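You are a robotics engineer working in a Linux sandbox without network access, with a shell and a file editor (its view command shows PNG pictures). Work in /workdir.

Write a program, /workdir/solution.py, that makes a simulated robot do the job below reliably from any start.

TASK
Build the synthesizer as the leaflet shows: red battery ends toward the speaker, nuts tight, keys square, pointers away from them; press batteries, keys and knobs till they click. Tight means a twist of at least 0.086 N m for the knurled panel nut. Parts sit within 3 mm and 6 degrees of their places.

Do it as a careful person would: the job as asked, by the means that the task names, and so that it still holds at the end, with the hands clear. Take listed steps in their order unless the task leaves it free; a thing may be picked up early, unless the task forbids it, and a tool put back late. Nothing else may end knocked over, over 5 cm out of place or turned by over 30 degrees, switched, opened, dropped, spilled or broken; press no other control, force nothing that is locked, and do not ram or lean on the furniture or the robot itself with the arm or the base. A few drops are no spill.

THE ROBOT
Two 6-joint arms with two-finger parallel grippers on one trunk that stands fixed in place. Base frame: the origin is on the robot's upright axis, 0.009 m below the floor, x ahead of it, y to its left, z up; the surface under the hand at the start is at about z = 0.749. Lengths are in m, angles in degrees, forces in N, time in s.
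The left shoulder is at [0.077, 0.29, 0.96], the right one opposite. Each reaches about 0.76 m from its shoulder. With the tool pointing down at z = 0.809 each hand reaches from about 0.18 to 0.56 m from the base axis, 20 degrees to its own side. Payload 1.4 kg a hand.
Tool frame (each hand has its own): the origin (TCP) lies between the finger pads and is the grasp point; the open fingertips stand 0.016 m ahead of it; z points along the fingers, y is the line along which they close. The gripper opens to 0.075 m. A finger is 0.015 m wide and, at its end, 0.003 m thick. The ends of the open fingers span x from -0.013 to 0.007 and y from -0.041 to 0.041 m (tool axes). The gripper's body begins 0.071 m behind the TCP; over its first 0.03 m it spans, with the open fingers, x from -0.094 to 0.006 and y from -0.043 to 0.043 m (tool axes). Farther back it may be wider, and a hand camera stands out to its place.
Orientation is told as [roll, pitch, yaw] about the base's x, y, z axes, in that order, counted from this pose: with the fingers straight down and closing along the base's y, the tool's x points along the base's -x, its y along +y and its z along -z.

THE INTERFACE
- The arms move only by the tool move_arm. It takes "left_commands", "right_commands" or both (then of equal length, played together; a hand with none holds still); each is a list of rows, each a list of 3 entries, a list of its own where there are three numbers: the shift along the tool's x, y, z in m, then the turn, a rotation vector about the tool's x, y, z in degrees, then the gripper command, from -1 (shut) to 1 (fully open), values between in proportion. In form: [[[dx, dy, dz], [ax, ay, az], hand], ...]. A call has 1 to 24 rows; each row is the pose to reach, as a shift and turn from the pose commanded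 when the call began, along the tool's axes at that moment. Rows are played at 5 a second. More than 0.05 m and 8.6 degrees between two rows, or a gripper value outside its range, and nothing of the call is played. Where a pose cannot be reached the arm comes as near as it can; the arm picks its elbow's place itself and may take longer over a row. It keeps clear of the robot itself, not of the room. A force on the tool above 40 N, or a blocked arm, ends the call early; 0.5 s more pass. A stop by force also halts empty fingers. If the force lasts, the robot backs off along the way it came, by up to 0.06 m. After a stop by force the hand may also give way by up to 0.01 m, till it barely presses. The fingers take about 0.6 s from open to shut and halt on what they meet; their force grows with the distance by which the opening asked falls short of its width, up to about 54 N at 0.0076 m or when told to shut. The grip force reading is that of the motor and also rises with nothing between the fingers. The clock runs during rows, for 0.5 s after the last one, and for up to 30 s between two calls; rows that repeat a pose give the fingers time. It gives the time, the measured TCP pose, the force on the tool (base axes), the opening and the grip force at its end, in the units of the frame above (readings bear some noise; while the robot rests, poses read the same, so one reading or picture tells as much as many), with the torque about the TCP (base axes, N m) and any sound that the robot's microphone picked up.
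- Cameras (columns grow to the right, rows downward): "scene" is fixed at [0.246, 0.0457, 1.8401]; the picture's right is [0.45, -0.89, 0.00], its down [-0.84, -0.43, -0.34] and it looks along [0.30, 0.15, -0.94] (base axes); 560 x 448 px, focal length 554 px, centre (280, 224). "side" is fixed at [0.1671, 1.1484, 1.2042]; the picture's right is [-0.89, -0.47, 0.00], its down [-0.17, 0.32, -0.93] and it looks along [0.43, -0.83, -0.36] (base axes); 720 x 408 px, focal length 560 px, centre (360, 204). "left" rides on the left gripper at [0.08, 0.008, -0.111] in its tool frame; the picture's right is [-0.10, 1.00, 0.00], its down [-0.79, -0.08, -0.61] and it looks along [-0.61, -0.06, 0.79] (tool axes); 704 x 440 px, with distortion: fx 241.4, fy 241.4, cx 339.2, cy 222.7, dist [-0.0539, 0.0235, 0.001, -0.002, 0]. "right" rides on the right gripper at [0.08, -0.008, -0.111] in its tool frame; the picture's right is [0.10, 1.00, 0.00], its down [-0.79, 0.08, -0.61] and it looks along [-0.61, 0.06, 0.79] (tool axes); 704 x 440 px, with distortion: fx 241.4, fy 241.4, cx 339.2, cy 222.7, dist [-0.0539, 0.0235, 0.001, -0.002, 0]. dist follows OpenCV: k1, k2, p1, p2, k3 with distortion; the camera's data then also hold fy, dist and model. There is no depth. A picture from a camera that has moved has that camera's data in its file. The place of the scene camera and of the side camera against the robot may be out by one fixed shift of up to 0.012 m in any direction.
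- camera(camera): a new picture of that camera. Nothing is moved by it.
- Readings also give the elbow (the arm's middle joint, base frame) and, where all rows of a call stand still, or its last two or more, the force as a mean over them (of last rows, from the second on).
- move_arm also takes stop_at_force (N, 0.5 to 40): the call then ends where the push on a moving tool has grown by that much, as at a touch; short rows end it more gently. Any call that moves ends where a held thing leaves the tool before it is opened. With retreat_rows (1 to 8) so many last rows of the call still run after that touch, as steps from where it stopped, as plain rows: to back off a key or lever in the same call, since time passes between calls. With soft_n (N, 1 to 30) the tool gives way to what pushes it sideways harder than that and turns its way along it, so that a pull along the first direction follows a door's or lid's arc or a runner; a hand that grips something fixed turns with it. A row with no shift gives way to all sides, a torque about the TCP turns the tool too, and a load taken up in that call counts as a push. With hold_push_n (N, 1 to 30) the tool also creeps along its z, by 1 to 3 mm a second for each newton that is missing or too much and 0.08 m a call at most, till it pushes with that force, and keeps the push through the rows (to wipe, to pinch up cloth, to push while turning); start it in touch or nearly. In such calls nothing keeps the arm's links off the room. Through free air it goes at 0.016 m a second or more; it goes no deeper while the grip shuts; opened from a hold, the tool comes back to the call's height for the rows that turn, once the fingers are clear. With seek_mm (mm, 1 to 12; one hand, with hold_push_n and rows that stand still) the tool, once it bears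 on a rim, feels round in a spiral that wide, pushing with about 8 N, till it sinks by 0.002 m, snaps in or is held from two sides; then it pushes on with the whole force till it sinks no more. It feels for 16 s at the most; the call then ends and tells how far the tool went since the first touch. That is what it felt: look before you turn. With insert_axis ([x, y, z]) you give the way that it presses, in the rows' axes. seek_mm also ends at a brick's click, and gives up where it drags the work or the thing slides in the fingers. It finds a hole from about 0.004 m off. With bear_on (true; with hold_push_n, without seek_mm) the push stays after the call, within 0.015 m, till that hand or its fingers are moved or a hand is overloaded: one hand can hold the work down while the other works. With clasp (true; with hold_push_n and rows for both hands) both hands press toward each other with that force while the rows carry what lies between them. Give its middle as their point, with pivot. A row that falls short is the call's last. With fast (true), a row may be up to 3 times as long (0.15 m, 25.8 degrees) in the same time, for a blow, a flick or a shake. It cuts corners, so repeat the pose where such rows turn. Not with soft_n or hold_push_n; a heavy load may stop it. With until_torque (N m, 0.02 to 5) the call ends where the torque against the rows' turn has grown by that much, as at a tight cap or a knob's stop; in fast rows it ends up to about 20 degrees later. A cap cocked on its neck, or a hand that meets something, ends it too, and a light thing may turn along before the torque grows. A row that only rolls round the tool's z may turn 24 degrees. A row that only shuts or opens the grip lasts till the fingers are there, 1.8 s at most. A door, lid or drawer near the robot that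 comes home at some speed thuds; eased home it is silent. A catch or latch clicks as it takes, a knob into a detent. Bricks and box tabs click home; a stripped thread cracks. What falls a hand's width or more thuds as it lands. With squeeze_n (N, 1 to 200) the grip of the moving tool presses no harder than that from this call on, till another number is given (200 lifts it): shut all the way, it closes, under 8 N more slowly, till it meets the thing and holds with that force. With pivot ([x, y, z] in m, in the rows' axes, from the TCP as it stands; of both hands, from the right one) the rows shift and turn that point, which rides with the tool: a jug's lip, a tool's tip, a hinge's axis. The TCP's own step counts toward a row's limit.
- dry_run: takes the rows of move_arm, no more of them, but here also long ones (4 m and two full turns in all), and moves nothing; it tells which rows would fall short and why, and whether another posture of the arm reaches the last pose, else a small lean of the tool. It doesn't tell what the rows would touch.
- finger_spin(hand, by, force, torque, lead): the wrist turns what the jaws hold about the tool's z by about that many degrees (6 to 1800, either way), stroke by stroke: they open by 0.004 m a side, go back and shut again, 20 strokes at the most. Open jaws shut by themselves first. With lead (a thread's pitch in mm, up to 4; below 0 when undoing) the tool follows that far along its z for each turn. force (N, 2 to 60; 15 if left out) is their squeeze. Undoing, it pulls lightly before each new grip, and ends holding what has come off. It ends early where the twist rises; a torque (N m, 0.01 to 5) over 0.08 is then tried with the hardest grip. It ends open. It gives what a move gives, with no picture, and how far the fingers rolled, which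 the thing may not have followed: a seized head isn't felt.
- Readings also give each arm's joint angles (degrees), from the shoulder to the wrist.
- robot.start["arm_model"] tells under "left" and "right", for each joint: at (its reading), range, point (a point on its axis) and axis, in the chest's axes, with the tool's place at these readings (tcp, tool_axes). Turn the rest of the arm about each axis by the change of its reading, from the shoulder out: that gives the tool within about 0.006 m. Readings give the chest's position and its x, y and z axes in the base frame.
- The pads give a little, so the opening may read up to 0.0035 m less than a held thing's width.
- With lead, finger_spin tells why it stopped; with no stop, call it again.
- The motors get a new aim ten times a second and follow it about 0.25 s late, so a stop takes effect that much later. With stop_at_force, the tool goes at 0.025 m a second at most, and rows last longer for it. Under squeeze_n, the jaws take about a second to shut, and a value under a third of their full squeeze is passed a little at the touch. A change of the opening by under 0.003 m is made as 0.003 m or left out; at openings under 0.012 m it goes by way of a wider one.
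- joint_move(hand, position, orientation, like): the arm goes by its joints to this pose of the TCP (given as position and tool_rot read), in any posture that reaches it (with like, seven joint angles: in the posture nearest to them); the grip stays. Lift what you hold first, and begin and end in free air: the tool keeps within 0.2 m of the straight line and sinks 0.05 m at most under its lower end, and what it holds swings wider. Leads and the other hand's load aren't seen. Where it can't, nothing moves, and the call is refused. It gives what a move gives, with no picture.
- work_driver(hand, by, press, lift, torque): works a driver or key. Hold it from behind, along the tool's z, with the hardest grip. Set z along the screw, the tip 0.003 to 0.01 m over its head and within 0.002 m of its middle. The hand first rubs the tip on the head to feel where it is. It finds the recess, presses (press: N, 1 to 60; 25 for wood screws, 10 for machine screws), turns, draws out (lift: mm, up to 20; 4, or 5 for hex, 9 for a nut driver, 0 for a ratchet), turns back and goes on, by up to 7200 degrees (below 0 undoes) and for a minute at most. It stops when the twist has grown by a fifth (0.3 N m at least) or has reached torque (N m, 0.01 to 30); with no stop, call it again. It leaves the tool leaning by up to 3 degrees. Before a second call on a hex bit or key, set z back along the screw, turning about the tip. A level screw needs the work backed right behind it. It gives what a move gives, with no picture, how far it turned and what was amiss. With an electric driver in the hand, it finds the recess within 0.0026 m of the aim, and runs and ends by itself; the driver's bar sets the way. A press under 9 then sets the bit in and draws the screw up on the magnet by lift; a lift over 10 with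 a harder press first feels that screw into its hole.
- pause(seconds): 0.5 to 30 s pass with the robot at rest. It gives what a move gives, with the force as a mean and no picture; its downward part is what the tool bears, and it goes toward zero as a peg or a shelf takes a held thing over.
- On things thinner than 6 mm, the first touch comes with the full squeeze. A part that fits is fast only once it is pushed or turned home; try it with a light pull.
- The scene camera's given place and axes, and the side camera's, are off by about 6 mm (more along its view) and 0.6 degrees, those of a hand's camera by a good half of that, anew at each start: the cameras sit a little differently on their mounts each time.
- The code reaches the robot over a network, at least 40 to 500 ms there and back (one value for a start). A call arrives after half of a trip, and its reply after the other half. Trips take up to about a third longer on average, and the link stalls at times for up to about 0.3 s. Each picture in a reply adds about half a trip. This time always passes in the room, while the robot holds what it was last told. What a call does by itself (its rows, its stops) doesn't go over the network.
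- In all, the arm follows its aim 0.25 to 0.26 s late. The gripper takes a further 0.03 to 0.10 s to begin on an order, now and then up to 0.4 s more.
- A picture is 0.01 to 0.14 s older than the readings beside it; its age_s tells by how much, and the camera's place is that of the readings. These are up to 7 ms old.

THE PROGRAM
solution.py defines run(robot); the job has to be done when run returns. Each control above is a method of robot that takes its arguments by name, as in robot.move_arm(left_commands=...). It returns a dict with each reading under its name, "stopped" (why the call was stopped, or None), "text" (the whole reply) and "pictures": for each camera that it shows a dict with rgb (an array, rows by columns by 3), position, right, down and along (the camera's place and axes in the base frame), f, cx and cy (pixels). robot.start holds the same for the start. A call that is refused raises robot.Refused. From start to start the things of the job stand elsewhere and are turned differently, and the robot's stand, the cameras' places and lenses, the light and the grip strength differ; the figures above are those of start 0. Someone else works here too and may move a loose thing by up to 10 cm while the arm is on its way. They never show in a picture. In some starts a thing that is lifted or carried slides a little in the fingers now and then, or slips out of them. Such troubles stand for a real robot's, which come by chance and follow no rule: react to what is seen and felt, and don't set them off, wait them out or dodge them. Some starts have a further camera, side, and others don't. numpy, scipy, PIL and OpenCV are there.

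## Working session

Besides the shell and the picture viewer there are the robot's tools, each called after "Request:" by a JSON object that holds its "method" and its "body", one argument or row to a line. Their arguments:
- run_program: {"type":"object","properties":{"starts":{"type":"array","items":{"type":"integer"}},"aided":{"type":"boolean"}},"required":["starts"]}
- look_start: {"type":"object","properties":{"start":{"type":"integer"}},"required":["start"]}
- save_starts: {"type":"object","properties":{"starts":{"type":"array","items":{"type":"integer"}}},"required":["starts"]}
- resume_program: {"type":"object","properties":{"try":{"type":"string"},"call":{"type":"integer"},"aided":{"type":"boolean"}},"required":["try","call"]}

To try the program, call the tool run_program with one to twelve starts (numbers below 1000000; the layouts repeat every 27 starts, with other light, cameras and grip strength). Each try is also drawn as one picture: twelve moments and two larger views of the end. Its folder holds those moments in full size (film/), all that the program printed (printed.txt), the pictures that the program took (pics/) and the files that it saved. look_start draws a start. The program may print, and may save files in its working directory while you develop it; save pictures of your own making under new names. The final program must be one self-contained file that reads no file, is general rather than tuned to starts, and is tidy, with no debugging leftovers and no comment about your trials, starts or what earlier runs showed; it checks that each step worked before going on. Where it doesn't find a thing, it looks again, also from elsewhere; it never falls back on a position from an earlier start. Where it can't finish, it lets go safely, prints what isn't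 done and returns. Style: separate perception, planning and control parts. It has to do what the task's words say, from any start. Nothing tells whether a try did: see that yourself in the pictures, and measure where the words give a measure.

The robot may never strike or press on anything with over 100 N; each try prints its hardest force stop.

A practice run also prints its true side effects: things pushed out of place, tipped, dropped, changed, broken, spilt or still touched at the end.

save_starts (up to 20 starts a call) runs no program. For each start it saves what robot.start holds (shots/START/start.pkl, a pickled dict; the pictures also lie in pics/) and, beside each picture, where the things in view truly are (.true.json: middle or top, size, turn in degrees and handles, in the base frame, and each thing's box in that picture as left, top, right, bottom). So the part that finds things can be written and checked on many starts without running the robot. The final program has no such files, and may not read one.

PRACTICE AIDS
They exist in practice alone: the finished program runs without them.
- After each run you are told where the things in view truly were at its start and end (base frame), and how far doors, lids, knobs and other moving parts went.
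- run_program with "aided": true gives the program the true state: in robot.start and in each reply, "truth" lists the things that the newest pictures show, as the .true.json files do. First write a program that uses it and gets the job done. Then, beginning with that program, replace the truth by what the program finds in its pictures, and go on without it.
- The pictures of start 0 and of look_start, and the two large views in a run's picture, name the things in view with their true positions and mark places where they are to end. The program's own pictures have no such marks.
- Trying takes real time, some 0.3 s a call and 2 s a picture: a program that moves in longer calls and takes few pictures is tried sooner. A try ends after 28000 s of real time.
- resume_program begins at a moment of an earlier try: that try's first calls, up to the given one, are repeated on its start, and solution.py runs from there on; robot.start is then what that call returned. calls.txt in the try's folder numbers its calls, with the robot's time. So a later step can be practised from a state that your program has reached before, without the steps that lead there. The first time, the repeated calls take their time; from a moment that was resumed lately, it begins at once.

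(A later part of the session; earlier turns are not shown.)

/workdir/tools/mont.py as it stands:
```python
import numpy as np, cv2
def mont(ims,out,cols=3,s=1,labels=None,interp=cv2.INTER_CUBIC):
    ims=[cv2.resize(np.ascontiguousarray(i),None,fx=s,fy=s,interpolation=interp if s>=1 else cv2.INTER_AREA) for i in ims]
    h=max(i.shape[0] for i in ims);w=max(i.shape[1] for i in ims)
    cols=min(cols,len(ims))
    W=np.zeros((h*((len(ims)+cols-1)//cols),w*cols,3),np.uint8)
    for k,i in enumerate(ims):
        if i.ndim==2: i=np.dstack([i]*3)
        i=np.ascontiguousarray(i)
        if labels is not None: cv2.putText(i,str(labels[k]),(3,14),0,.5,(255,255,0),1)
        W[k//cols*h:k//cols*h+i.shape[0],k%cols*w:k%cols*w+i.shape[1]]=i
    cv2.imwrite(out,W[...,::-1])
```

```bash
cd /workdir && cat parts/h_job.py
```

```text
# =============================================================================
# The job 1: looking around
# =============================================================================

NUDGED = doubt((5, 5, 0), (0, 0, 3))
SLID = doubt(3, 7)


class Lookout:
    """Takes the cameras to where something is to be seen. One arm works at a time; the other waits aside."""
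    # Bearing and distance from the shoulder, height over the table, outward tilt.
    PARKED = {"left": (50, 250, 185, 0), "right": (-50, 250, 185, 0)}
    ROUNDS = {
        "left": [(50, 260, 140, 0), (40, 460, 150, 10), (18, 470, 215, 15), (15, 340, 140, 0), (0, 250, 140, 0),
                 (-15, 460, 150, 10), (-25, 330, 225, 0), (-42, 460, 140, 10), (-50, 260, 140, 0)],
        "right": [(-10, 260, 140, 0), (-5, 460, 150, 10), (20, 470, 215, 15), (42, 460, 140, 10), (22, 360, 140, 0),
                  (45, 260, 140, 0), (15, 230, 140, 0)]}

    def __init__(self, robot, scene, planner):
        self.robot, self.scene, self.planner = robot, scene, planner
        self.finder = Finder(scene)
        self.arms = {}
        self.arms.update({side: Arm(robot, scene, side, self.arms) for side in SHOULDERS})
        self.active = None
        self.random = np.random.default_rng(0)
        self.rounds_made = 0

    def posture(self, side, bearing, distance, height, tilt):
        place = shift(*SHOULDERS[side][:2], self.scene.table.pose[Z, 3] + height) @ turn(Z, bearing) @ shift(distance)
        return solve_joints(side, place @ turn(Y, -tilt) @ FINGERS_DOWN)

    def spread_arms(self):
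        for side in ("right", "left"):
            self.arms[side].jump(self.posture(side, *self.PARKED[side]))

    def use(self, side):
        """Parks the arm that worked last, unless it is this one."""
        if self.active not in (side, None):
            self.arms[self.active].travel(self.posture(self.active, *self.PARKED[self.active]))
        self.active = side
        return self.arms.get(side)

    def shoot(self, arm):
        shot = self.scene.shot(arm.side, self.robot.camera(camera=arm.side)["pictures"][arm.side])
        self.scene.recall(shot)
        if arm.opening:
            self.scene.track_fingers(shot)
        self.scene.mask_gripper(shot)
        return shot

    def shoot_from(self, side, joints):
        arm = self.use(side)
        arm.opening = 75
        arm.travel(joints)
        return self.shoot(arm)

    def circle(self, target, swings=(-45, 0, 45)):
        """Shots of a point from several sides."""
        side = min(SHOULDERS, key=lambda side: norm(target - SHOULDERS[side]) - 60 * (side == self.active))
        tools = [self.planner.vantage(side, target, swing + self.random.uniform(-8, 8)) for swing in swings]
        return [self.shoot_from(side, self.arms[side].joints_for(tool)) for cost, tool in tools if np.isfinite(cost)]

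    def follow(self, body, shots, leeway=None):
        """Tracks a body through shots, nearest first; gives how many of them show it."""
        scene, count = self.scene, 0
        for shot in sorted(shots, key=lambda shot: norm(shot.picture.reported[:3, 3] - body.pose[:3, 3])):
            scene.recall(shot)
            count += scene.track(shot, body, 0.47, 0.25, None if count else leeway) is not None
        return count

    def views(self, shots):
        """The shots, each with its camera's pose as the long things in it tell."""
        scene, views = self.scene, []
        for shot in shots:
            scene.recall(shot)
            for body in scene.known():
                if body.kind in LONG_KINDS:
                    scene.track(shot, body, 0.42, 0.2)
            views.append(scene.recall(shot))
        return views

    def see_stack(self, shot):
        """Tracks the plinth with the layers on it; tells whether any of them shows."""
        self.scene.plinth.loosen(0.02 * NUDGED)
        seen = False
        for body in self.scene.layers():
            seen |= self.scene.track(shot, body, FAINTLY_SEEN, 0.05, None if seen else NUDGED) is not None
        return seen

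    def find_long(self, body, shots):
        """Looks for a long thing where it was, else all over the shots. A covered plinth is found by its top layer."""
        scene = self.scene
        top = scene.layers()[0] if body is scene.plinth else body
        if body.parent:
            body.loosen(NUDGED)
            if self.follow(top, shots, SLID * 4 if body.kind in RESTS else None):
                return True
        if top is body:
            return self.finder.long_thing(body, shots) and self.follow(body, shots) > 0
        seat = top.local
        found = self.finder.long_thing(top, shots, seat[Z, 3] - RESTS[top.kind][0])
        if found:
            body.put(scene.table, flat_under(top.local @ inv(seat)), NUDGED)
        top.put(body, seat, doubt(0.5, 0.3))
        return found and self.follow(top, shots) > 0

    def survey(self):
        """Looks over the whole table with both hands, each time from other places, and finds all loose things."""
        scene, shots = self.scene, []
        loose = [part for part in scene.parts if part.kind not in LONG_KINDS and part.parent is not scene.plinth]
        for part in loose:
            part.parent = None
        for (side, stops), tray, others in zip(self.ROUNDS.items(), scene.trays, ([scene.plinth, scene.board], [scene.panel])):
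            change = self.random.uniform([-8, 0, 0, 0], [8, 40, 30, 5]) * min(self.rounds_made, 1)
            own = [self.shoot_from(side, self.posture(side, *stop + change)) for stop in stops]
            if self.find_long(tray, own):
                own += sum((self.circle(point, [0]) for point in carry(tray.pose, [[70, -70, 15], [70, 70, 15]])), [])
            for body in others:
                if body.parent is not scene.plinth:
                    self.find_long(body, own)
            shots += own
        self.rounds_made += 1
        for body in [scene.plinth, scene.board, scene.panel, *scene.trays]:
            if body.parent is None:
                self.find_long(body, shots)
        views = self.views(shots)
        for name in LOOKS:
            alike = [part for part in loose if part.name == name]
            if alike:
                self.finder.small_parts(alike, views)
        scene.catch_up()

    def inspect(self, part, seat=None):
        """Looks closely at a part where it was last seen, and searches the table if it isn't there."""
        for _ in range(3):
            if part.parent is None:
                self.survey()
            if part.parent:
                last = part.pose
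                shots = self.circle(last[:3, 3])
                if part.kind in LONG_KINDS:
                    found = self.find_long(part, shots)
                else:
                    self.scene.plinth.loosen(0.2 * NUDGED)
                    views = self.views(shots)
                    guesses = [part.pose, self.scene.plinth.pose @ seat] * (part.parent is self.scene.plinth)
                    found = self.finder.small_parts([part], views, guesses)
                self.scene.catch_up()
                if found:
                    return
                self.finder.mistaken.append(last[:3, 3])
                part.parent = None
        raise Lost(f"the {part.name} isn't to be found")


# =============================================================================
# The job 2: handling the parts
# =============================================================================

class Hands:
    """Takes, fits, lays down, presses and tightens, and checks each of these."""
    SQUEEZE = {"battery": 40, "speaker": 30}

    def __init__(self, scene, planner, lookout):
        self.scene, self.planner, self.lookout = scene, planner, lookout
        self.taken_from = None

    def approach(self, part, move):
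        """Brings the hand down to a part, looking on the way that it still lies there."""
        arm, grip = self.lookout.use(move.side), move.grasp.grips
        arm.opening = move.grasp.opening
        arm.hover(part.pose @ grip)
        part.loosen(doubt((1, 1, 0), (0, 0, 1), part.pose))
        if not self.scene.track(self.lookout.shoot(arm), part, 0.36, leeway=doubt((4, 4, 0), (0, 0, 3), part.pose)):
            raise Setback(f"the {part.name} isn't where it was")
        arm.settle(shift(z=16) @ part.pose @ grip, 1.2)
        if not self.scene.track(self.lookout.shoot(arm), part, 0.33):
            raise Setback(f"the {part.name} isn't under the hand")
        return arm

    def pick(self, part, move):
        arm, grasp = self.approach(part, move), move.grasp
        if arm.reach(part.pose @ grasp.grips)[Z] > 3.5:
            raise Setback("the fingers don't get down")
        if abs(arm.grip(self.SQUEEZE.get(part.kind, 200)) + 1 - grasp.width) > 3.2:
            raise Setback(f"the {part.name} isn't well between the fingers")
        # The pads centre and square the part; along them it stays as it lay.
        held = moved(np.eye(4), twist_between(arm.model.pose, part.pose @ grasp.grips) * [1, 0, 1, 0, 1, 0]) @ inv(grasp.grips)
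        from_tips = adjoint(inv(held) @ shift(z=FINGERTIP - 2))
        spin = 7 if part.kind == "knob" or grasp.width < 10 else 1.5
        self.taken_from = Move(0, move.side, grasp._replace(eased=grasp.grips), part.pose, False)
        arm.load = part.put(arm.model, held, from_tips @ doubt((1, 0.3, 0.6), (1.5, 2, spin)) @ from_tips.T)
        arm.lift(30)
        self.check_grip(arm, grasp)

    @staticmethod
    def check_grip(arm, grasp):
        if arm.model.opening < 0.7 * grasp.width - 2:
            raise Setback(f"the {arm.load.name} has slipped out")

    def see_load(self, arm, shot):
        return self.scene.track(shot, arm.load, 0.4, leeway=doubt((3, 0.3, 3), (4, 10, 4), arm.load.local))

    def let_go(self, arm, parent, opening):
        part, place = arm.load, arm.load.pose
        part.put(parent, inv(parent.pose) @ place, doubt(1.5, 2))
        if part is self.scene.plinth:
            part.put(parent, flat_under(part.local), NUDGED)
        arm.open_to(opening)
        arm.lift(HOVER)

    def lay(self, part, move):
        """Sets the held part down on a free place."""
        arm, tool = self.lookout.arms[move.side], move.goal @ move.grasp.eased
        arm.hover(tool)
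        self.see_load(arm, self.lookout.shoot(arm))
        lowest, floor = (carry(place, part.shape.points)[:, Z].min() for place in (tool @ part.local, move.goal))
        arm.ease(shift(z=min(floor - lowest, 6) - 1) @ tool, 5)
        self.let_go(arm, self.scene.table, move.grasp.opening)

    def slide(self, part, move):
        """Slides a flat part by bearing on it lightly with the fingertips."""
        arm, grip = self.approach(part, move), move.grasp.grips
        arm.ease(shift(z=-6) @ part.pose @ grip, 3)
        arm.ease(shift(z=-7) @ move.goal @ grip, 3)
        part.put(self.scene.table, inv(self.scene.table.pose) @ move.goal, NUDGED)
        arm.lift(HOVER)

    def fit(self, part, move):
        """Lowers the held part onto its seat, and lets go once it has sunk in."""
        arm, plinth, lookout = self.lookout.arms[move.side], self.scene.plinth, self.lookout
        seat, clear = inv(plinth.pose) @ move.goal, CLEAR_OF_SEAT[part.kind]

        def tool(ahead, height):
            place = plinth.pose @ shift(z=height) @ seat @ inv(part.local)
            return shift(*ahead * unit(place[:2, X])) @ place

        arm.hover(shift(*-50 * (part.kind in RESTS) * plinth.pose[:3, Y]) @ tool(0, 0), clear + 25)
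        if not lookout.see_stack(lookout.shoot(arm)):
            raise Displaced("the plinth isn't where it was")
        for offset in (0, 1.4, -1.4, 0, 2.8, -2.8):
            self.check_grip(arm, move.grasp)
            for _ in range(3):
                aimed = tool(offset, clear)
                arm.settle(aimed)
                shot = lookout.shoot(arm)
                self.see_load(arm, shot)
                if not lookout.see_stack(shot) and part.kind not in RESTS:
                    raise Displaced("the plinth isn't under the hand")
                if apart(aimed @ part.local, tool(offset, clear) @ part.local, max(part.shape.radius, 25)) < 1:
                    break
            arm.snapped = False
            arm.ease(tool(offset, -3), 2)
            if (inv(plinth.pose @ seat) @ part.pose)[Z, 3] < SUNK_IN[part.kind]:
                if part.kind in CLICKING:
                    arm.press((10, 17, 24))
                self.let_go(arm, plinth, move.grasp.opening - 4)
                return arm.snapped
            arm.lift(clear + 3)
        raise Setback(f"the {part.name} doesn't go onto its seat")

    def push_home(self, part):
        """Presses a part that sits on its seat with the shut fingertips; tells whether it snapped."""
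        move = self.planner.fingertips_on(part)
        arm, top = self.lookout.use(move.side), inv(self.scene.plinth.pose) @ move.goal @ move.grasp.grips
        arm.opening = 0
        arm.hover(move.goal @ move.grasp.grips, 25)
        if not self.lookout.see_stack(self.lookout.shoot(arm)):
            raise Displaced("the plinth isn't where it was")
        arm.settle(shift(z=7) @ self.scene.plinth.pose @ top, 1)
        arm.snapped = False
        arm.ease(shift(z=-4) @ self.scene.plinth.pose @ top, 2)
        arm.press((12, 20, 27, 33, 37))
        arm.lift(HOVER)
        return arm.snapped

    def tighten(self, nut, seat):
        """Turns a nut down stroke by stroke till it resists, then gives it a firm last twist."""
        plinth, lookout = self.scene.plinth, self.lookout
        side = min(SHOULDERS, key=lambda side: norm(nut.pose[:3, 3] - SHOULDERS[side]))
        arm, rise = lookout.use(side), np.clip(nut.local[Z, 3] - seat[Z, 3], 0, NUT_TRAVEL)

        def tool(angle, height):
            place = shift(*carry(plinth.pose @ seat, [0, 0, rise + 11.5 + height])[0])
            return place @ turn(Z, heading(place[:3, 3] - SHOULDERS[side]) + angle) @ FINGERS_DOWN

        def sweep(start, end, step, height):
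            angles = np.linspace(start, end, 2 + int(abs(end - start) / step))
            return np.array([arm.joints_for(tool(angle, height)) for angle in angles])

        arm.opening = 30
        arm.hover(tool(STROKE, 0), 22)
        for _ in range(24):
            if not lookout.see_stack(lookout.shoot(arm)):
                raise Displaced("the plinth isn't where it was")
            arm.settle(tool(STROKE, 0), 1.2)
            if abs(arm.grip(30) - 15.5) > 2.5:
                raise Setback("the nut isn't between the fingers")
            resisted = arm.wind(sweep(STROKE, -STROKE, 7.9, -5))
            angle = wrapped(heading(arm.model.pose[:3, X]) - heading(tool(0, 0)[:3, X]))
            tight = resisted and angle > STROKE - 35 and arm.wrench(arm.joints_for(tool(angle, -10)), NUT_TWIST)
            arm.open_to(30)
            if tight:
                arm.lift(HOVER)
                return
            rise = max(rise - NUT_PITCH * (STROKE - angle) / 360, 0)
            arm.play(list(sweep(angle, STROKE, 12, 0)), fast=True)
        raise Setback("the nut doesn't get tight")

    def recover(self):
        """After a setback: puts a held part back where it lay, and brings the hand clear."""
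        arm = self.lookout.arms[self.lookout.active or "left"]
        for last_chance in (False, False, True):
            try:
                if arm.load and (last_chance or arm.model.opening < 2.5):
                    self.let_go(arm, self.scene.table, min(arm.model.opening + 10, 75))
                elif arm.load:
                    self.lay(arm.load, self.taken_from)
                else:
                    arm.open_to(max(arm.opening, min(arm.model.opening + 8, 75) * (arm.opening == 0)))
                    arm.lift(20)
                return
            except Setback:
                continue


# =============================================================================
# The job 3: the leaflet's steps
# =============================================================================

class Assembly:
    ATTEMPTS = 12

    def __init__(self, robot):
        self.scene = scene = Scene(robot.start)
        self.planner = Planner(scene)
        self.lookout = Lookout(robot, scene, self.planner)
        self.hands = Hands(scene, self.planner, self.lookout)
        self.to_do = list(scene.parts[1:])

    def build(self):
        self.lookout.spread_arms()
        self.bring_plinth(25)
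        for seat in SEATS:
            alike = [part for part in self.to_do if part.name == self.to_do[0].name]
            leftmost = max(alike, key=lambda part: part.pose[Y, 3] if part.parent else -np.inf)
            self.install(leftmost, seat)
            self.to_do.remove(leftmost)

    def bring_plinth(self, near_enough):
        """Finds the plinth and, as long as its clips lie open to the hand, stands it where both hands can work on it."""
        plinth, shunned = self.scene.plinth, []
        for attempt in range(self.ATTEMPTS):
            try:
                self.lookout.inspect(plinth)
                if self.scene.speaker.parent is plinth:
                    return
                places = self.planner.work_places()
                if apart(places, plinth.pose, STUDS[1]).min() < near_enough + 10 * attempt:
                    return
                move = self.planner.next_move(plinth, places, shunned)
                shunned.append(plinth.pose @ move.grasp.grips)
                self.hands.pick(plinth, move)
                shunned.pop()
                self.hands.lay(plinth, move)
            except Setback:
                self.hands.recover()
        raise Lost("the plinth can't be brought within reach")

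    def install(self, part, seat):
        """Brings a part onto its seat, by way of free places where need be, and makes it fast."""
        shunned, in_view, fast, presses = [], False, False, 0
        for _ in range(self.ATTEMPTS):
            move = None
            try:
                if not in_view:
                    self.lookout.inspect(part, seat)
                if self.sits(part, seat, SUNK_IN[part.kind]):
                    if self.sits(part, seat, 2.5) and (fast or presses > 2 or part.kind not in (*CLICKING, "nut")):
                        return
                    if part.kind == "nut":
                        self.hands.tighten(part, seat)
                        fast = True
                    else:
                        fast, presses = self.hands.push_home(part) or fast, presses + 1
                    part.local[Z, 3] = seat[Z, 3]
                else:
                    move, fast = self.plan(part, seat, shunned), False
                    tried = part.pose @ move.grasp.grips
                    if move.grasp.width == 0:
                        self.hands.slide(part, move)
                    else:
                        self.hands.pick(part, move)
                        fast = self.hands.fit(part, move) if move.final else self.hands.lay(part, move)
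                in_view = part.parent is self.scene.plinth and self.glance(part)
            except Setback as setback:
                self.hands.recover()
                in_view = False
                if isinstance(setback, Displaced):
                    self.bring_plinth(60)
                elif move:
                    shunned.append(tried)
                    self.lookout.finder.mistaken.append(tried[:3, 3])
        raise Lost(f"the {part.name} can't be brought home")

    def plan(self, part, seat, shunned):
        goals = combine(self.scene.plinth.pose, seat, SYMMETRIES.get(part.kind, np.eye(4)))
        move = self.planner.next_move(part, goals, shunned)
        if part is self.scene.panel and move.cost > 8:
            move = min(move, self.planner.slide(part, goals), key=lambda option: option.cost)
        if not np.isfinite(move.cost):
            raise Setback(f"the {part.name} is out of reach")
        return move

    def glance(self, part):
        """One look, from where the hand is, at a part that it has just left on the plinth."""
        shot = self.lookout.shoot(self.lookout.arms[self.lookout.active])
        part.loosen(doubt(1, 1.5))
        return self.lookout.see_stack(shot) and self.scene.track(shot, part, 0.45, 0.25) is not None

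    def sits(self, part, seat, proud):
        """Whether a part stands square on its seat, at most that much too high; it then counts as on the plinth."""
        plinth = self.scene.plinth
        miss = inv(plinth.pose @ seat) @ part.pose
        askew = abs(wrapped(heading(miss[:3, X]), {"speaker": 1, "nut": 1, "key": 90}.get(part.kind, 360)))
        tilt = abs(np.degrees(miss[Z, X])) if part.kind == "battery" else lean(miss)
        sitting = norm(miss[:2, 3]) < 3 and -4 < miss[Z, 3] < proud and askew < 5.5 and tilt < (3 if part.kind in RESTS else 9)
        if sitting and part.parent is not plinth:
            part.put(plinth, seat @ miss, doubt(0.5, 0.5))
        return sitting


def run(robot):
    assembly = Assembly(robot)
    try:
        assembly.build()
    except (Lost, Setback) as reason:
        print(f"Stopped: {reason}. Not done:", ", ".join(part.name for part in assembly.to_do))
        assembly.hands.recover()
    try:
        assembly.lookout.use(None)
    except Setback as reason:
        print("The hand could not be parked:", reason)
```

```bash
cd /workdir && cat dev/log.py dev/job.py build.py && cat tools/ed.py tools/lg.sh tools/lf.sh && cat tools/st.py tools/ch.py tools/ins.py tools/inhand.py && ls runs && df -h . && nproc && free -g
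```

```text
# ---- dev harness
import pickle, time, os, traceback
np.set_printoptions(precision=2,suppress=True,linewidth=170); cv2.setNumThreads(1)
_F=None
def log(*a):
    global _F
    if _F is None: _F=open('log.txt','w')
    print(*a,file=_F,flush=True)
class Spy:
    def __init__(s,robot):
        s.robot=robot; s.start=robot.start; s.Refused=robot.Refused; s.n=0; s.last=robot.start; s.f=open('replies.pkl','wb'); pickle.dump(robot.start,s.f)
    def __getattr__(s,name):
        def call(**kw):
            s.n+=1
            try: r=getattr(s.robot,name)(**kw)
            except s.Refused as e: log('  #',s.n,name,'REFUSED',e); pickle.dump((name,kw,str(e)),s.f); raise
            keep=dict(r); keep['pictures']={c:{**p,'rgb':cv2.imencode('.png',p['rgb'],[cv2.IMWRITE_PNG_COMPRESSION,1])[1]} for c,p in r['pictures'].items()}
            pickle.dump((name,kw,keep),s.f); s.f.flush()
            if name!='camera':
                s.last=r; t=[l for l in r['text'].split('\n') if l and not l.startswith(('left_','right_','chest','time','stop')) and 'joints allow' not in l]
                if t or r['stopped']: log('  #',s.n,name,r['time'],(r['stopped'] or '').split('): ')[-1][:60],t)
            return r
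        return call
class Hybrid:
    def __init__(s,robot):
        st=os.getcwd().split('start')[-1].split('_')[0]
        run,n=[l.split() for l in open('/workdir/resume.txt') if l.split()[0].split('start')[-1].split('_')[0]==st][-1]
        f=open(f'/workdir/runs/{run}/replies.pkl','rb'); s.start=pickle.load(f); s.R=[pickle.load(f) for _ in range(int(n))]; s.robot=robot; s.Refused=robot.Refused; s.last=s.start
    def __getattr__(s,name):
        def call(**kw):
            while name=='camera' and s.R and s.R[0][0]!='camera': s.R.pop(0)
            if not s.R: return getattr(s.robot,name)(**kw)
            if name!='camera' and s.R[0][0]=='camera': return s.last
            r=s.R.pop(0)[2]
            if not s.R: log('=== LIVE')
            if isinstance(r,str): raise s.Refused(r)
            if name!='camera': s.last=r
            return {**r,'pictures':{c:{**p,'rgb':cv2.imdecode(p['rgb'],1)} for c,p in r['pictures'].items()}}
        return call
def rel(a,b):
    t=twist_between(a,b); return np.r_[t[:3],np.degrees(t[3:])]
def tpose(t):
    T=shift(*np.multiply(t['centre'],1000))@turn(Z,t['yaw']); k=t['name'].split()[-1]
    return T@{'plinth':shift(z=-33),'board':shift(z=-12),'panel':shift(z=-1.5)}.get(k,np.eye(4))
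def polar(h,az,r,z,tilt=0,yaw=0): return shift(*SHOULDERS[h][:2],z)@turn(Z,az)@shift(r)@turn(Z,yaw)@turn(Y,-tilt)@FINGERS_DOWN
_final_run=globals().get("run")
def run(robot):
    t0=time.process_time(); spy=Spy(Hybrid(robot) if robot.start['time']>0 else robot)
    try: main(spy)
    except Exception: log(traceback.format_exc()); print('CRASH')
    log('cpu',round(time.process_time()-t0),'calls',spy.n,'time',spy.last['time'])
_job_run=_final_run
def _ypr(T): return Rotation.from_matrix(T[:3,:3]).as_euler('ZYX',True).round(1)
def _true(b):
    c=[t for t in _TR[0] or [] if b.name in t['name']]
    if not c or not b.parent: return ''
    t=min(c,key=lambda t:norm(tpose(t)[:3,3]-b.pose[:3,3])); return f"[true d {(b.pose[:3,3]-tpose(t)[:3,3]).round(1)} yaw {wrapped(heading(b.pose[:,0])-t['yaw']):.1f} tilt {t['tilt']}]"
_TR=[None]; _SPY=[None]; _A=[None]
def _body(b): return f"{b.name} in {getattr(b.parent,'name',getattr(b.parent,'side',None))} {b.local[:3,3].round(1)} {_ypr(b.local)}"
def _fmt(a):
    if isinstance(a,Body): return a.name
    if isinstance(a,Move): return f"Move({a.cost:.1f} {a.side} w{a.grasp.width:.0f} t{180-lean(a.grasp.grips):.0f} x{a.grasp.grips[0,3]:.0f} {'final' if a.final else 'relay'} to {a.goal[:3,3].round()} {heading(a.goal[:,0]):.0f})"
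    if isinstance(a,(bool,np.bool_,int,str)): return str(a)
    if isinstance(a,float): return f'{a:.1f}'
    if isinstance(a,np.ndarray) and a.ndim==1: return str(a.round(1))
    return ''
def _wrap(cls,name,pre=False,post=None):
    f=getattr(cls,name)
    def g(self,*a,**k):
        if pre: log(f'> {name}',*map(_fmt,a),f"#{_SPY[0].n} t{_SPY[0].last['time']:.0f}")
        try: r=f(self,*a,**k)
        except (Setback,Lost) as e:
            if not hasattr(e,'seen'): e.seen=1; log('!!',name,type(e).__name__,e,f'#{_SPY[0].n}')
            raise
        if post: log(f'   {name}',_fmt(r),post(self,*a))
        return r
    setattr(cls,name,g)
def _after_survey(self): return ''.join(f'\n      {_body(b)} {_true(b)}' for b in self.scene.trays+self.scene.parts)
for _n in ('bring_plinth','install'): _wrap(Assembly,_n,True)
_wrap(Assembly,'plan')
_wrap(Assembly,'sits',post=lambda s,p,seat,proud:f'{rel(s.scene.plinth.pose@seat,p.pose).round(1)} {_true(p)}')
for _n in ('pick','lay','slide','fit','push_home','tighten','recover'): _wrap(Hands,_n,True,(lambda *a:'') if _n in('fit','push_home') else None)
_wrap(Hands,'see_load',post=lambda s,arm,shot:rel(np.eye(4),arm.load.local@s.taken_from.grasp.grips).round(1))
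_wrap(Lookout,'survey',True,_after_survey)
_wrap(Lookout,'inspect',True,lambda s,p,*a:_body(p)+_true(p))
_wrap(Finder,'long_thing',post=lambda s,b,*a:_body(b))
_wrap(Arm,'grip',post=lambda *a:'')
_wrap(Arm,'press',post=lambda s,f:f'snapped {s.snapped}')
_wrap(Arm,'wrench',post=lambda s,*a:f"lag {(s.aim-s.model.reading)[5]:.1f} T {s.scene.readings[s.side+'_ft_torque']}")
def _ease(self,tool,mm=8,_f=Arm.ease):
    r=_f(self,tool,mm)
    if mm<8 or norm(r)>2: log('   ease',mm,r.round(1))
    return r
Arm.ease=_ease
_seen=[]
def _track(self,shot,body,*a,_f=Scene.track,**k):
    r=_f(self,shot,body,*a,**k); import sys
    if body.kind!='fingers' and sys._getframe(1).f_code.co_name not in('views','follow','long_thing'):
        f=r or self.measure(shot,body); log(f"     see #{_SPY[0].n} {body.kind} {'' if r else 'NO '}{f.score:.2f}/{f.share:.2f}")
    return r
Scene.track=_track
def _sight(self,part,views,count,near,rise,_f=Finder.sightings):
    r=_f(self,part,views,count,near,rise); log('     sight',part.name,round(rise),*[f'{s.score:.2f}@{s.place[0,3]:.0f},{s.place[1,3]:.0f},t{lean(s.place):.0f}' for s in sorted(r,key=lambda s:-s.score)[:count+1]]); return r
Finder.sightings=_sight
def _init(self,robot,_f=Assembly.__init__): _A[0]=self; _f(self,robot)
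Assembly.__init__=_init
_SF=[]
def _shot(s,side,d,_f=Scene.shot):
    if not _SF: _SF.append(open('states.pkl','wb'))
    names={id(b):i for i,b in enumerate(s.belief.members)}
    pickle.dump((_SPY[0].n,[s.belief.covariance]+[(names.get(id(b.parent)),b.local) if hasattr(b,'local') else (b.errors,b.reading,b.opening) for b in s.belief.members]),_SF[0]); _SF[0].flush()
    return _f(s,side,d)
Scene.shot=_shot
def _install(self,part,seat,_f=Assembly.install):
    try: _f(self,part,seat)
    except Lost:
        if part.kind not in('nut','knob','key'): raise
        log('!! SKIPPED',part.name); print('SKIPPED',part.name)
Assembly.install=_install; Assembly.ATTEMPTS=8
def main(robot):
    _SPY[0]=robot; cam=robot.camera
    def camera(**k): r=cam(**k); _TR[0]=r.get('truth'); return r
    robot.camera=camera
    _job_run(robot); log('LEFT',len(_A[0].to_do))
import sys,glob
src='\n\n'.join(open(f).read() for f in sorted(glob.glob('/workdir/parts/[a-y]_*.py')))
for f in sys.argv[1:]: src+='\n\n'+open(f'/workdir/dev/{f}.py').read()
compile(src,'solution.py','exec'); open('/workdir/solution.py','w').write(src); print(src.count('\n'),'lines')
import symtable,builtins
top=symtable.symtable(src,'s','exec'); names={s.get_name() for s in top.get_symbols() if s.is_assigned() or s.is_imported()}|set(dir(builtins))
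def walk(t):
    for s in t.get_symbols():
        if s.is_global() and s.get_name() not in names: print('UNDEFINED',s.get_name(),'in',t.get_name())
    for c in t.get_children(): walk(c)
walk(top)
def ed(f,*pairs):
    p=f'/workdir/parts/{f}.py' if '/' not in f else f'/workdir/{f}.py'; s=open(p).read()
    for a,b in zip(pairs[::2],pairs[1::2]):
        if isinstance(a,tuple): i=s.index(a[0]); j=s.index(a[1],i+1) if a[1] else len(s); s=s[:i]+b+s[j:]
        else:
            assert s.count(a)==1,(s.count(a),a); s=s.replace(a,b)
    open(p,'w').write(s)
#!/bin/bash
# lg.sh RUN FROMPATTERN NLINES WIDTH : compact log
sed -n "/$2/,\$p" /workdir/runs/$1/log.txt | grep -av '^      [a-z]' | grep -av 'NO 0.../0.0[0-4]' | sed 's/^ *//; s/  */ /g; s/\[ /[/g; s/ \]/]/g; s/^see //; s/true d /T/; s/ tilt / t/; s/ yaw / y/; s/^ease /e/; s/^inspect [a-z ]* in /in /' | awk '/^sits False/{ if (p ~ /^in table/ && $0 ~ /[0-9][0-9][0-9]\./) next} {p=$0} /^(>|!!|cpu|Trace|LEFT)/{printf "\n"} {printf "%s; ", $0}' | grep -av '^> recover' | head -${3:-60} | cut -c1-${4:-520}
#!/bin/bash
# lf.sh RUN FROM NLINES WIDTH : like lg.sh without sightings and settles
/workdir/tools/lg.sh $1 "$2" 2000 9000 | sed -E 's/#[0-9]+ (panel|board|plinth|nut|knob|key|battery|speaker) 0\...\/[01]\...; //g; s/#[0-9]+ (board|plinth) NO [^;]*; //g; s/e8 [^;]*; //g; s/(see_load [^;]*; )+(see_load [^;]*; )/\2/g; s/see_load/L/g; s/(grip 1[456]\.. ; ){3,}/grips; /g; s/ move_arm [0-9.]*//g; s/the torque grew[^;]*;[^;]*;/TORQUE;/g; s/(sits True [^;]*; )sits (True|False)[^;]*;/\1\2;/g; s/ to \[[0-9. -]*\] -90\)/)/; s/ #([0-9]+) t[0-9]+;/ #\1;/; s/\["(left|right) hand out of reach[^]]*\]/OOR/g' | grep -av '^> install' | head -${3:-60} | cut -c1-${4:-400}
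exec(open('/workdir/tools/replay.py').read())
import shutil,types
def snap(sc):
    names={id(b):i for i,b in enumerate(sc.belief.members)}
    return [sc.belief.covariance.copy()]+[(names.get(id(b.parent)),b.local.copy()) if hasattr(b,'local') else (b.errors.copy(),b.reading,b.opening) for b in sc.belief.members]
def rebuild(run):
    """replays the run's own solution and stores the state before each picture"""
    os.makedirs('/tmp/rp',exist_ok=True); G={}; exec(open(f'/workdir/runs/{run}/solution.py').read(),G); R=Fake(run); f=open(f'/workdir/runs/{run}/states.pkl','wb'); o=G['Scene'].shot
    def shot(s,side,d): pickle.dump((R.n,snap(s)),f); return o(s,side,d)
    G['Scene'].shot=shot; os.chdir('/tmp/rp')
    try: G['main'](R)
    except End: pass
    os.chdir('/workdir'); f.close()
class Run:
    def __init__(s,run):
        s.start,s.R=records(run); p=f'/workdir/runs/{run}/states.pkl'
        if not os.path.exists(p): rebuild(run)
        f=open(p,'rb'); s.S={}
        try:
            while 1: n,x=pickle.load(f); s.S[n]=x
        except Exception: pass
        s.sc=Scene(s.start)
    def shot(s,n):
        side=s.R[n-1][1]['camera']; sh=s.sc.shot(side,decode(s.R[n-1][2])['pictures'][side]); i=s.sc.belief.members.index(s.sc.arms[side])
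        sh=sh._replace(opening=s.S[n][i+1][2]); s.sc.mask_gripper(sh); return sh
    def at(s,n):
        sc=s.sc; S=s.S[n]; M=sc.belief.members
        for b,x in zip(M,S[1:]):
            if len(x)==2: b.parent=None if x[0] is None else M[x[0]]; b.local=x[1].copy()
            else: b.read(x[1],x[2]); b.errors=x[0].copy(); b.correct(np.zeros(12))
        sc.belief.covariance=S[0].astype(float); sc.readings=[r[2] for r in s.R[:n] if r[0]!='camera'][-1]
        return s.shot(n)
    def truth(s,n): return s.R[n-1][2].get('truth')
if __name__=='__main__':
    ims=[];L=[]
    for a in sys.argv[1:]:
        if 'start' in a: r=Run(a); continue
        sh=r.at(int(a)); ims.append(draw(r.sc,sh,1.3)[:400]); L.append(a)
    mont(ims,'/tmp/a.png',2,1,L)
# ch.py RUN kind[:index] n n ... : chips of a body (nearest of its kind to the tool) before and after each shot
exec(open('/workdir/tools/st.py').read().split("if __name__")[0])
ims=[];L=[];mm=24;size=190
for a in sys.argv[1:]:
    if 'start' in a: r=Run(a); continue
    if a.startswith('mm'): mm=float(a[2:]); continue
    if not a.isdigit(): kind=a; continue
    n=int(a); n=[k for k in r.S if k>=n][0]; nx=[k for k in r.S if k>n]
    sh=r.at(n); sc=r.sc; arm=sc.arms[sh.side]
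    b=min([b for b in sc.known() if b.kind==kind],key=lambda b:norm(b.pose[:3,3]-arm.pose[:3,3]))
    v=sc.recall(sh); f=sc.measure(sh,b)
    ims.append(np.vstack([chips(sc,[v],b.shape,p,1,size,mm,b,d) for p,d in((b.pose,0),(b.pose,1),(v.camera@f.view,1))])); L.append(f'{n} {f.score:.2f}')
mont(ims,'/tmp/a.png',8,1,L)
# ins.py RUN name n ... : repeats the inspection whose last shot is n
exec(open('/workdir/tools/st.py').read().split("if __name__")[0])
rows=[];L=[]
for a in sys.argv[1:]:
    if 'start' in a: r=Run(a); continue
    if not a.isdigit(): name=a.replace('_',' '); continue
    n=int(a); ns=[k for k in r.S if k<=n][-3:]; r.at([k for k in r.S if k>n][0]); sc=r.sc; S=[r.shot(k) for k in ns]
    aim=carry(S[1].picture.reported,[0,-70,190])[0]
    part=min([b for b in sc.parts if b.name==name],key=lambda b:norm(b.pose[:3,3]-aim))
    Lk=Lookout(None,sc,Planner(sc)); V=Lk.views(S); t0=time.time()
    F=sorted(Lk.finder.sightings(part,V,1,part.pose[:3,3],0 if part.pose[2,3]-sc.table.pose[2,3]<40 else 51),key=lambda s:-s.score)[:2]
    print(a,[f'{s.score:.2f}@{s.place[:3,3].round()} t{lean(s.place):.0f} b{np.round(Lk.finder.bores(V,s.place,part),2)}' for s in F],f'{time.time()-t0:.1f}s')
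    rows.append(np.vstack([chips(sc,V,part.shape,F[0].place,size=130,mm=17,without=part,dots=d) for d in (0,1)])); L.append(a)
mont(rows,'/tmp/a.png',4,1,L)
exec(open('/workdir/tools/st.py').read().split("if __name__")[0])
def rel(T): t=twist_between(np.eye(4),T); return np.r_[t[:3],np.degrees(t[3:])]
for run in sys.argv[1:]:
    r=Run(run); prev=None; cnt=0
    for n in list(r.S)[60:]:
        sc=r.sc; M=sc.belief.members; held=[b for b,x in zip(M,r.S[n][1:]) if len(x)==2 and b in sc.parts and x[0] is not None and isinstance(M[x[0]],ArmModel)]
        if not held or held[0].kind not in('nut','knob','key'): prev=None; continue
        b=held[0]; sh=r.at(n); arm=sc.arms[sh.side]
        if prev is None: prev=b.local.copy(); cnt=0; continue
        cnt+=1
        if cnt>1: continue
        T=r.truth(n); tb=[t for t in T if b.name in t['name']]; tp=[t for t in T if 'panel'==t['name'].split()[-1]]
        def err():
            if not tb or not tp: return ''
            t=min(tb,key=lambda t:norm(tpose(t)[:3,3]-b.pose[:3,3])); P=tpose(tp[0]); e=carry(inv(sc.panel.pose),b.pose[:3,3])[0]-carry(inv(P),tpose(t)[:3,3])[0]
            return (turn(Z,-heading(arm.pose[:3,0]))@P)[:3,:3]@e
        e0=err(); Lk=Lookout(None,sc,None); Lk.see_stack(sh)
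        out=[]
        for sd in (((2,.3,.7),(1,1,5)),((3,1,4),(4,5,5))):
            b.put(arm,prev,doubt(*sd,prev)); f=sc.track(sh,b,0.1); d=np.r_[b.local[:3,3]-prev[:3,3],rel(pose(b.local[:3,:3]@prev[:3,:3].T))[3:]]
            out.append(f'{f.score if f else 0:.2f} {d.round(1)} E{np.round(err(),1) if tb and tp else ""}')
        print(n,b.name[:3],sh.side[0],*out,f's{refine.spill:.2f}')
003_start0
005_start1
005_start13
005_start2
005_start9
006_start17
006_start2
007_start17
007_start2
007_start5
008_start28
008_start33
008_start36
008_start39
008_start49
008_start53
009_start24
009_start5
009_start8
010_start5
011_start5
012_start5
013_start5
014_start13
014_start20
014_start6
015_start24
015_start8
016_start24
016_start8
017_start1
017_start13
017_start17
017_start20
017_start5
017_start8
Filesystem      Size  Used Avail Use% Mounted on
/dev/vda        252G  3.7G   78G   5% /
2
               total        used        free      shared  buff/cache   available
Mem:               3           0           2           0           1           3
Swap:              0           0           0
```

View /workdir/start0/pics/000_scene.png

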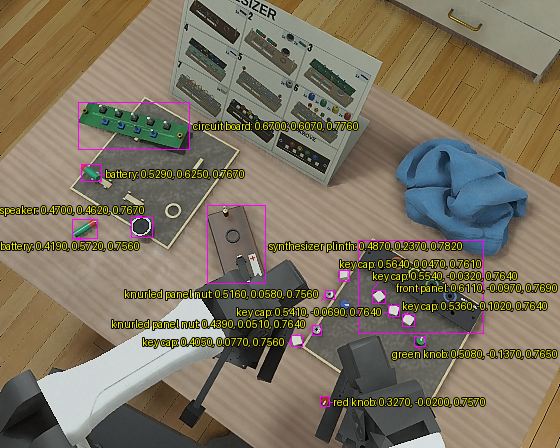

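```bash
cd /workdir && cat tools/replay.py tools/lib.py | head -90; python tools/inhand.py 017_start5 017_start8 017_start13 2>&1 | cut -c1-200
```

```text
exec(open('/workdir/tools/lib.py').read())
def records(run):
    f=open(f'/workdir/runs/{run}/replies.pkl','rb'); S=pickle.load(f); R=[]
    try:
        while 1: R.append(pickle.load(f))
    except Exception: pass
    return S,R
def decode(r): return {**r,'pictures':{c:{**p,'rgb':cv2.imdecode(p['rgb'],1)} for c,p in r['pictures'].items()}}
class End(BaseException): pass
class Fake:
    class Refused(Exception): pass
    def __init__(s,run,upto=10**9): s.start,s.R=records(run); s.R=s.R[:upto]; s.n=0; s.last=s.start
    def __getattr__(s,name):
        def call(**kw):
            while name=='camera' and s.n<len(s.R) and s.R[s.n][0]!='camera': s.n+=1
            if s.n>=len(s.R): raise End
            if name!='camera' and s.R[s.n][0]=='camera': return s.last
            r=s.R[s.n][2]; s.n+=1
            if isinstance(r,str): raise s.Refused(r)
            if name!='camera': s.last=r
            return decode(r)
        return call
def dev(*names):
    for n in names: exec(compile(open(f'/workdir/dev/{n}.py').read(),n,'exec'),globals())
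def replay(run,upto=10**9):
    os.chdir(f'/workdir/runs/{run}')
    try: main(Fake(run,upto))
    except End: pass
    finally: os.chdir('/workdir')
import os; os.environ['OPENBLAS_NUM_THREADS']='1'
import sys,glob,pickle,time,json; sys.path[:0]=['/workdir/tools']
for _f in sorted(glob.glob('/workdir/parts/[a-y]_*.py')): exec(compile(open(_f).read(),_f,'exec'))
from mont import mont; import truth
cv2.setNumThreads(1); np.set_printoptions(precision=2,suppress=True,linewidth=170)
def draw(sc,shot,s=2,bodies=None,crop=None):
    im=cv2.resize(shot.picture.rgb,None,fx=s,fy=s,interpolation=cv2.INTER_CUBIC); C=inv(sc.cameras[shot.side].pose); U=[]
    for b in bodies or sc.trays+sc.parts:
        if b.parent is None: continue
        o=Outline(shot.picture,b.shape,C@b.pose,sc.placed(inv(C),b),3/s)
        if len(o.points): u=((o.in_picture(C@b.pose)[0]+.5)*s).astype(int); im[u[:,1],u[:,0]]=(255,0,255); U.append(u)
    if crop and U: u=np.vstack(U); a=np.maximum(u.min(0)-crop,0); e=u.max(0)+crop; im=im[a[1]:e[1],a[0]:e[0]]
    return im
def tpose(t):
    T=shift(*np.multiply(t['centre'],1000))@turn(Z,t['yaw']); k=t['name'].split()[-1]
    return T@{'plinth':shift(z=-33),'board':shift(z=-12),'panel':shift(z=-1.5)}.get(k,np.eye(4))
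def chips(sc,views,shape,place,n=3,size=96,mm=22,without=None,dots=True):
    V=[v for v in views if v.picture.shows(carry(inv(v.camera),place[:3,3])).all()]; V=sorted(V,key=lambda v:norm(v.camera[:3,3]-place[:3,3]))[:n]; out=[]
    for p,c in V:
        view=inv(c)@place; u=p.project(view[:3,3]); s=size/2/(mm*p.focal/view[2,3]); M=np.array([[s,0,size/2-s*u[0]],[0,s,size/2-s*u[1]]])
        im=cv2.warpAffine(p.rgb,M,(size,size),flags=cv2.INTER_CUBIC); o=Outline(p,shape,view,sc.placed(c,without),4/s)
        if len(o.points) and dots: q=np.clip(np.rint(o.in_picture(view)[0]*s+M[:,2]),0,size-1).astype(int); im[q[:,1],q[:,0]]=(255,0,255)
        out.append(im)
    return np.hstack(out+[np.zeros((size,size,3),np.uint8)]*(n-len(out)))
317 nut l 0.62 [-0.3 -0.   0.6 -0.2  0.5  1.3] E[-1.1 -0.5 -1.9] 0.65 [-2.   0.2  3.3 -3.1  1.2  1.6] E[-2.8 -0.7 -4.6] s-0.04
455 nut r 0.78 [-0.8 -0.2  0.6 -0.5 -0.7  0.9] E[ 1.2  0.5 -0.5] 0.77 [-2.  -0.1  2.3 -0.7 -0.4 -0.4] E[-0.1  0.5 -2.3] s-0.07
528 nut l 0.64 [-0.  -0.2 -1.   0.2 -1.8 -0.3] E[-6.5  7.8 14.5] 0.68 [  6.7   0.4 -10.2   1.    2.7  -1.5] E[ 0.4  8.5 23.6] s0.17
555 nut l 0.68 [ 0.  -0.1 -0.   0.1 -1.5 -0.5] E[-11.    7.1  13.1] 0.72 [-0.6 -0.4  0.5  2.5 -5.  -0.4] E[-11.6   7.2  12.6] s0.35
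706 red l 0.46 [ 0.6  0.   0.2 -0.4 -0.5  0. ] E[-3.1 -0.4 -1.5] 0.45 [ 0.6  0.   0.1 -0.9 -0.6 -0.9] E[-3.  -0.4 -1.4] s0.38
759 yel l 0.74 [-1.1 -0.1  0.1 -0.1 -1.6  0.4] E[-0.7 -0.2 -1.9] 0.76 [-1.1 -0.2 -0.1  0.5 -2.8  0.5] E[-0.8 -0.1 -1.7] s0.80
802 gre r 0.74 [ 0.3  0.   0.5  0.2 -0.5 -1.4] E[-1.  -0.  -1.3] 0.75 [-0.5  0.1  1.7  0.3 -0.4 -1.4] E[-1.6 -0.1 -2.6] s0.04
945 blu l 0.72 [-1.1 -0.2  0.9 -0.2 -0.8 -1.8] E 0.74 [-2.4 -0.2  2.9 -0.3 -0.1 -2.3] E s0.42
991 key l 0.75 [ 0.8  0.3  0.3  0.6 -2.5 -1.1] E[0.8 0.5 1.3] 0.70 [  5.2   0.1  -6.9   0.2 -18.1  -2.1] E[3.9 0.6 9.2] s0.54
1025 key l 0.46 [ 1.3  0.1  0.4 -0.1  0.5 -2.1] E[ 2.2 -0.5  3.1] 0.63 [ -1.1   0.1   7.    1.  -18.5  -1.4] E[ 0.4 -1.6 -3.5] s0.08
1164 key r 0.33 [ 1.  -0.2  0.1 -0.2  2.2 -0.4] E[ 6.6 -6.7 -1.3] 0.35 [-6.7 -0.  -5.8 -0.3 -2.4 -0.3] E[ 1.4 -6.3  7. ] s0.09
1192 key l 0.43 [-0.6  0.3 -0.5  0.3 -1.4 -5.2] E[-2.9 -0.9 -0.3] 0.48 [ 5.5  0.6 -6.5  1.4  5.3  1.1] E[ 4.9 -1.4  3.2] s0.48
1249 key l 0.62 [ 0.1  0.1  0.4  0.  -1.6 -0.2] E[1.3 0.6 0.3] 0.63 [-0.6  0.1  1.5  1.1 -2.8  0.3] E[ 0.6  0.6 -0.8] s0.23
1317 key r 0.71 [ 0.7 -0.  -0.1  0.1  1.1  0.5] E[ 2.  -0.3  1.1] 0.73 [ 2.3 -0.1 -2.2  1.3  3.5  1.5] E[ 4.2 -0.2  2.5] s0.35
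1437 key r 0.77 [ 0.6 -0.2  0.6 -0.1  1.6 -1. ] E[2.6 0.7 0.8] 0.79 [ 1.5 -0.1 -0.5  1.2  3.5  0.1] E[3.8 0.6 1.4] s0.35
1486 key l 0.63 [-0.5  0.1  0.3  0.2 -1.6  0.3] E[ 0.1 -0.4  0.3] 0.58 [ -0.3  -0.   -0.1  -1.4 -11.4  -0.7] E[ 0.2 -0.3  0.7] s0.26
334 nut l 0.68 [ 1.4 -0.2 -0.2 -0.3  0.1 -0.8] E[-0.2 -0.6  0.5] 0.70 [ 2.3 -0.3 -1.4  1.1  0.7 -1. ] E[ 0.4 -0.6  1.8] s-0.23
459 nut r 0.72 [-0.7  0.1  0.2  0.6 -1.2 -1.5] E[0. 1. 0.] 0.73 [-1.   0.   0.5  1.3 -4.4  1.6] E[-0.3  1.  -0.2] s0.64
586 red l 0.68 [ 0.2 -0.   1.1  0.  -1.4  0.8] E[-1.1  0.3 -3.2] 0.72 [-0.9 -0.1  2.6 -0.3 -1.9  1.6] E[-2.1  0.4 -4.7] s0.14
626 yel l 0.78 [-1.6 -0.   1.2 -0.4 -0.2  1.2] E[-1.3 -0.2 -2.8] 0.81 [-3.  -0.2  3.5 -0.3  0.9  1.7] E[-2.8 -0.1 -5.1] s0.30
666 gre l 0.76 [-0.7 -0.   0.8 -0.3  1.1  1. ] E[-2.3 -0.1 -2.7] 0.78 [-1.7 -0.2  2.5  0.2  2.1  2. ] E[-3.4  0.1 -4.4] s0.15
714 gre l 0.73 [-0.1 -0.1  0.8 -0.5  0.4 -0.8] E[-2.   0.4 -2.5] 0.73 [-1.  -0.1  2.2 -0.9  1.4 -0.4] E[-2.9  0.4 -3.9] s0.17
845 blu l 0.72 [-4.  -0.3 -0.6 -0.1  0.8 14.8] E 0.73 [-2.9 -0.3 -2.1 -0.   1.1 13.9] E s0.11
1022 key l 0.80 [ 1.6  0.2  0.6  0.3 -0.7 -0.8] E[ 0.9 -0.7  0.9] 0.81 [ 0.5  0.1  2.2  1.1 -0.8 -0.3] E[ 0.  -0.5 -0.8] s0.24
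1112 key l 0.72 [ 0.9  0.   0.1  0.2  1.  -1. ] E[ 1.  -0.7 -1. ] 0.73 [ 1.   0.1 -0.   0.3  1.3 -1.4] E[ 1.1 -0.8 -1. ] s0.33
1215 key l 0.46 [ 0.3 -0.  -0.3 -0.1  1.7  0.8] E[ 1.1 -0.1  0.6] 0.48 [ 2.   0.  -2.2  0.1  5.9 -0.1] E[ 2.8 -0.1  2.6] s0.49
1334 key r 0.46 [ 0.6 -0.1  0.5 -0.  -3.3  3.5] E[0.5 0.2 2.6] 0.67 [ 0.5  0.2 -0.1 -1.7 -8.6 -0.5] E[ 0.2 -0.1  3.1] s0.27
1375 key l 0.72 [ 0.1  0.2  0.3 -0.1 -1.3 -1.3] E[ 0.9 -0.9  1.3] 0.72 [-0.4  0.2  1.2  1.4 -1.8 -0.9] E[ 0.5 -0.8  0.4] s0.25
1444 key r 0.48 [ 0.5 -0.   0.2  0.   1.3 -0.4] E[ 3.4 -0.5  2.4] 0.55 [ 2.1  0.  -2.2  0.1  5.2 -0.1] E[ 5.7 -0.5  4.2] s0.35
1520 key r 0.67 [ 1.1 -0.  -0.   0.   0.6  1.6] E[ 3.  -0.2  1.8] 0.76 [ 3.1 -0.  -3.1  0.   4.7  2. ] E[ 5.8 -0.2  4.3] s0.55
1544 key l 0.53 [ 0.5 -0.   0.2  0.   2.1 -3.3] E[ 2.9 -0.   3.3] 0.33 [10.1 -0.5 11.2  1.  -0.3 -0.4] E[12.5  0.3 -7.8] s0.18
```

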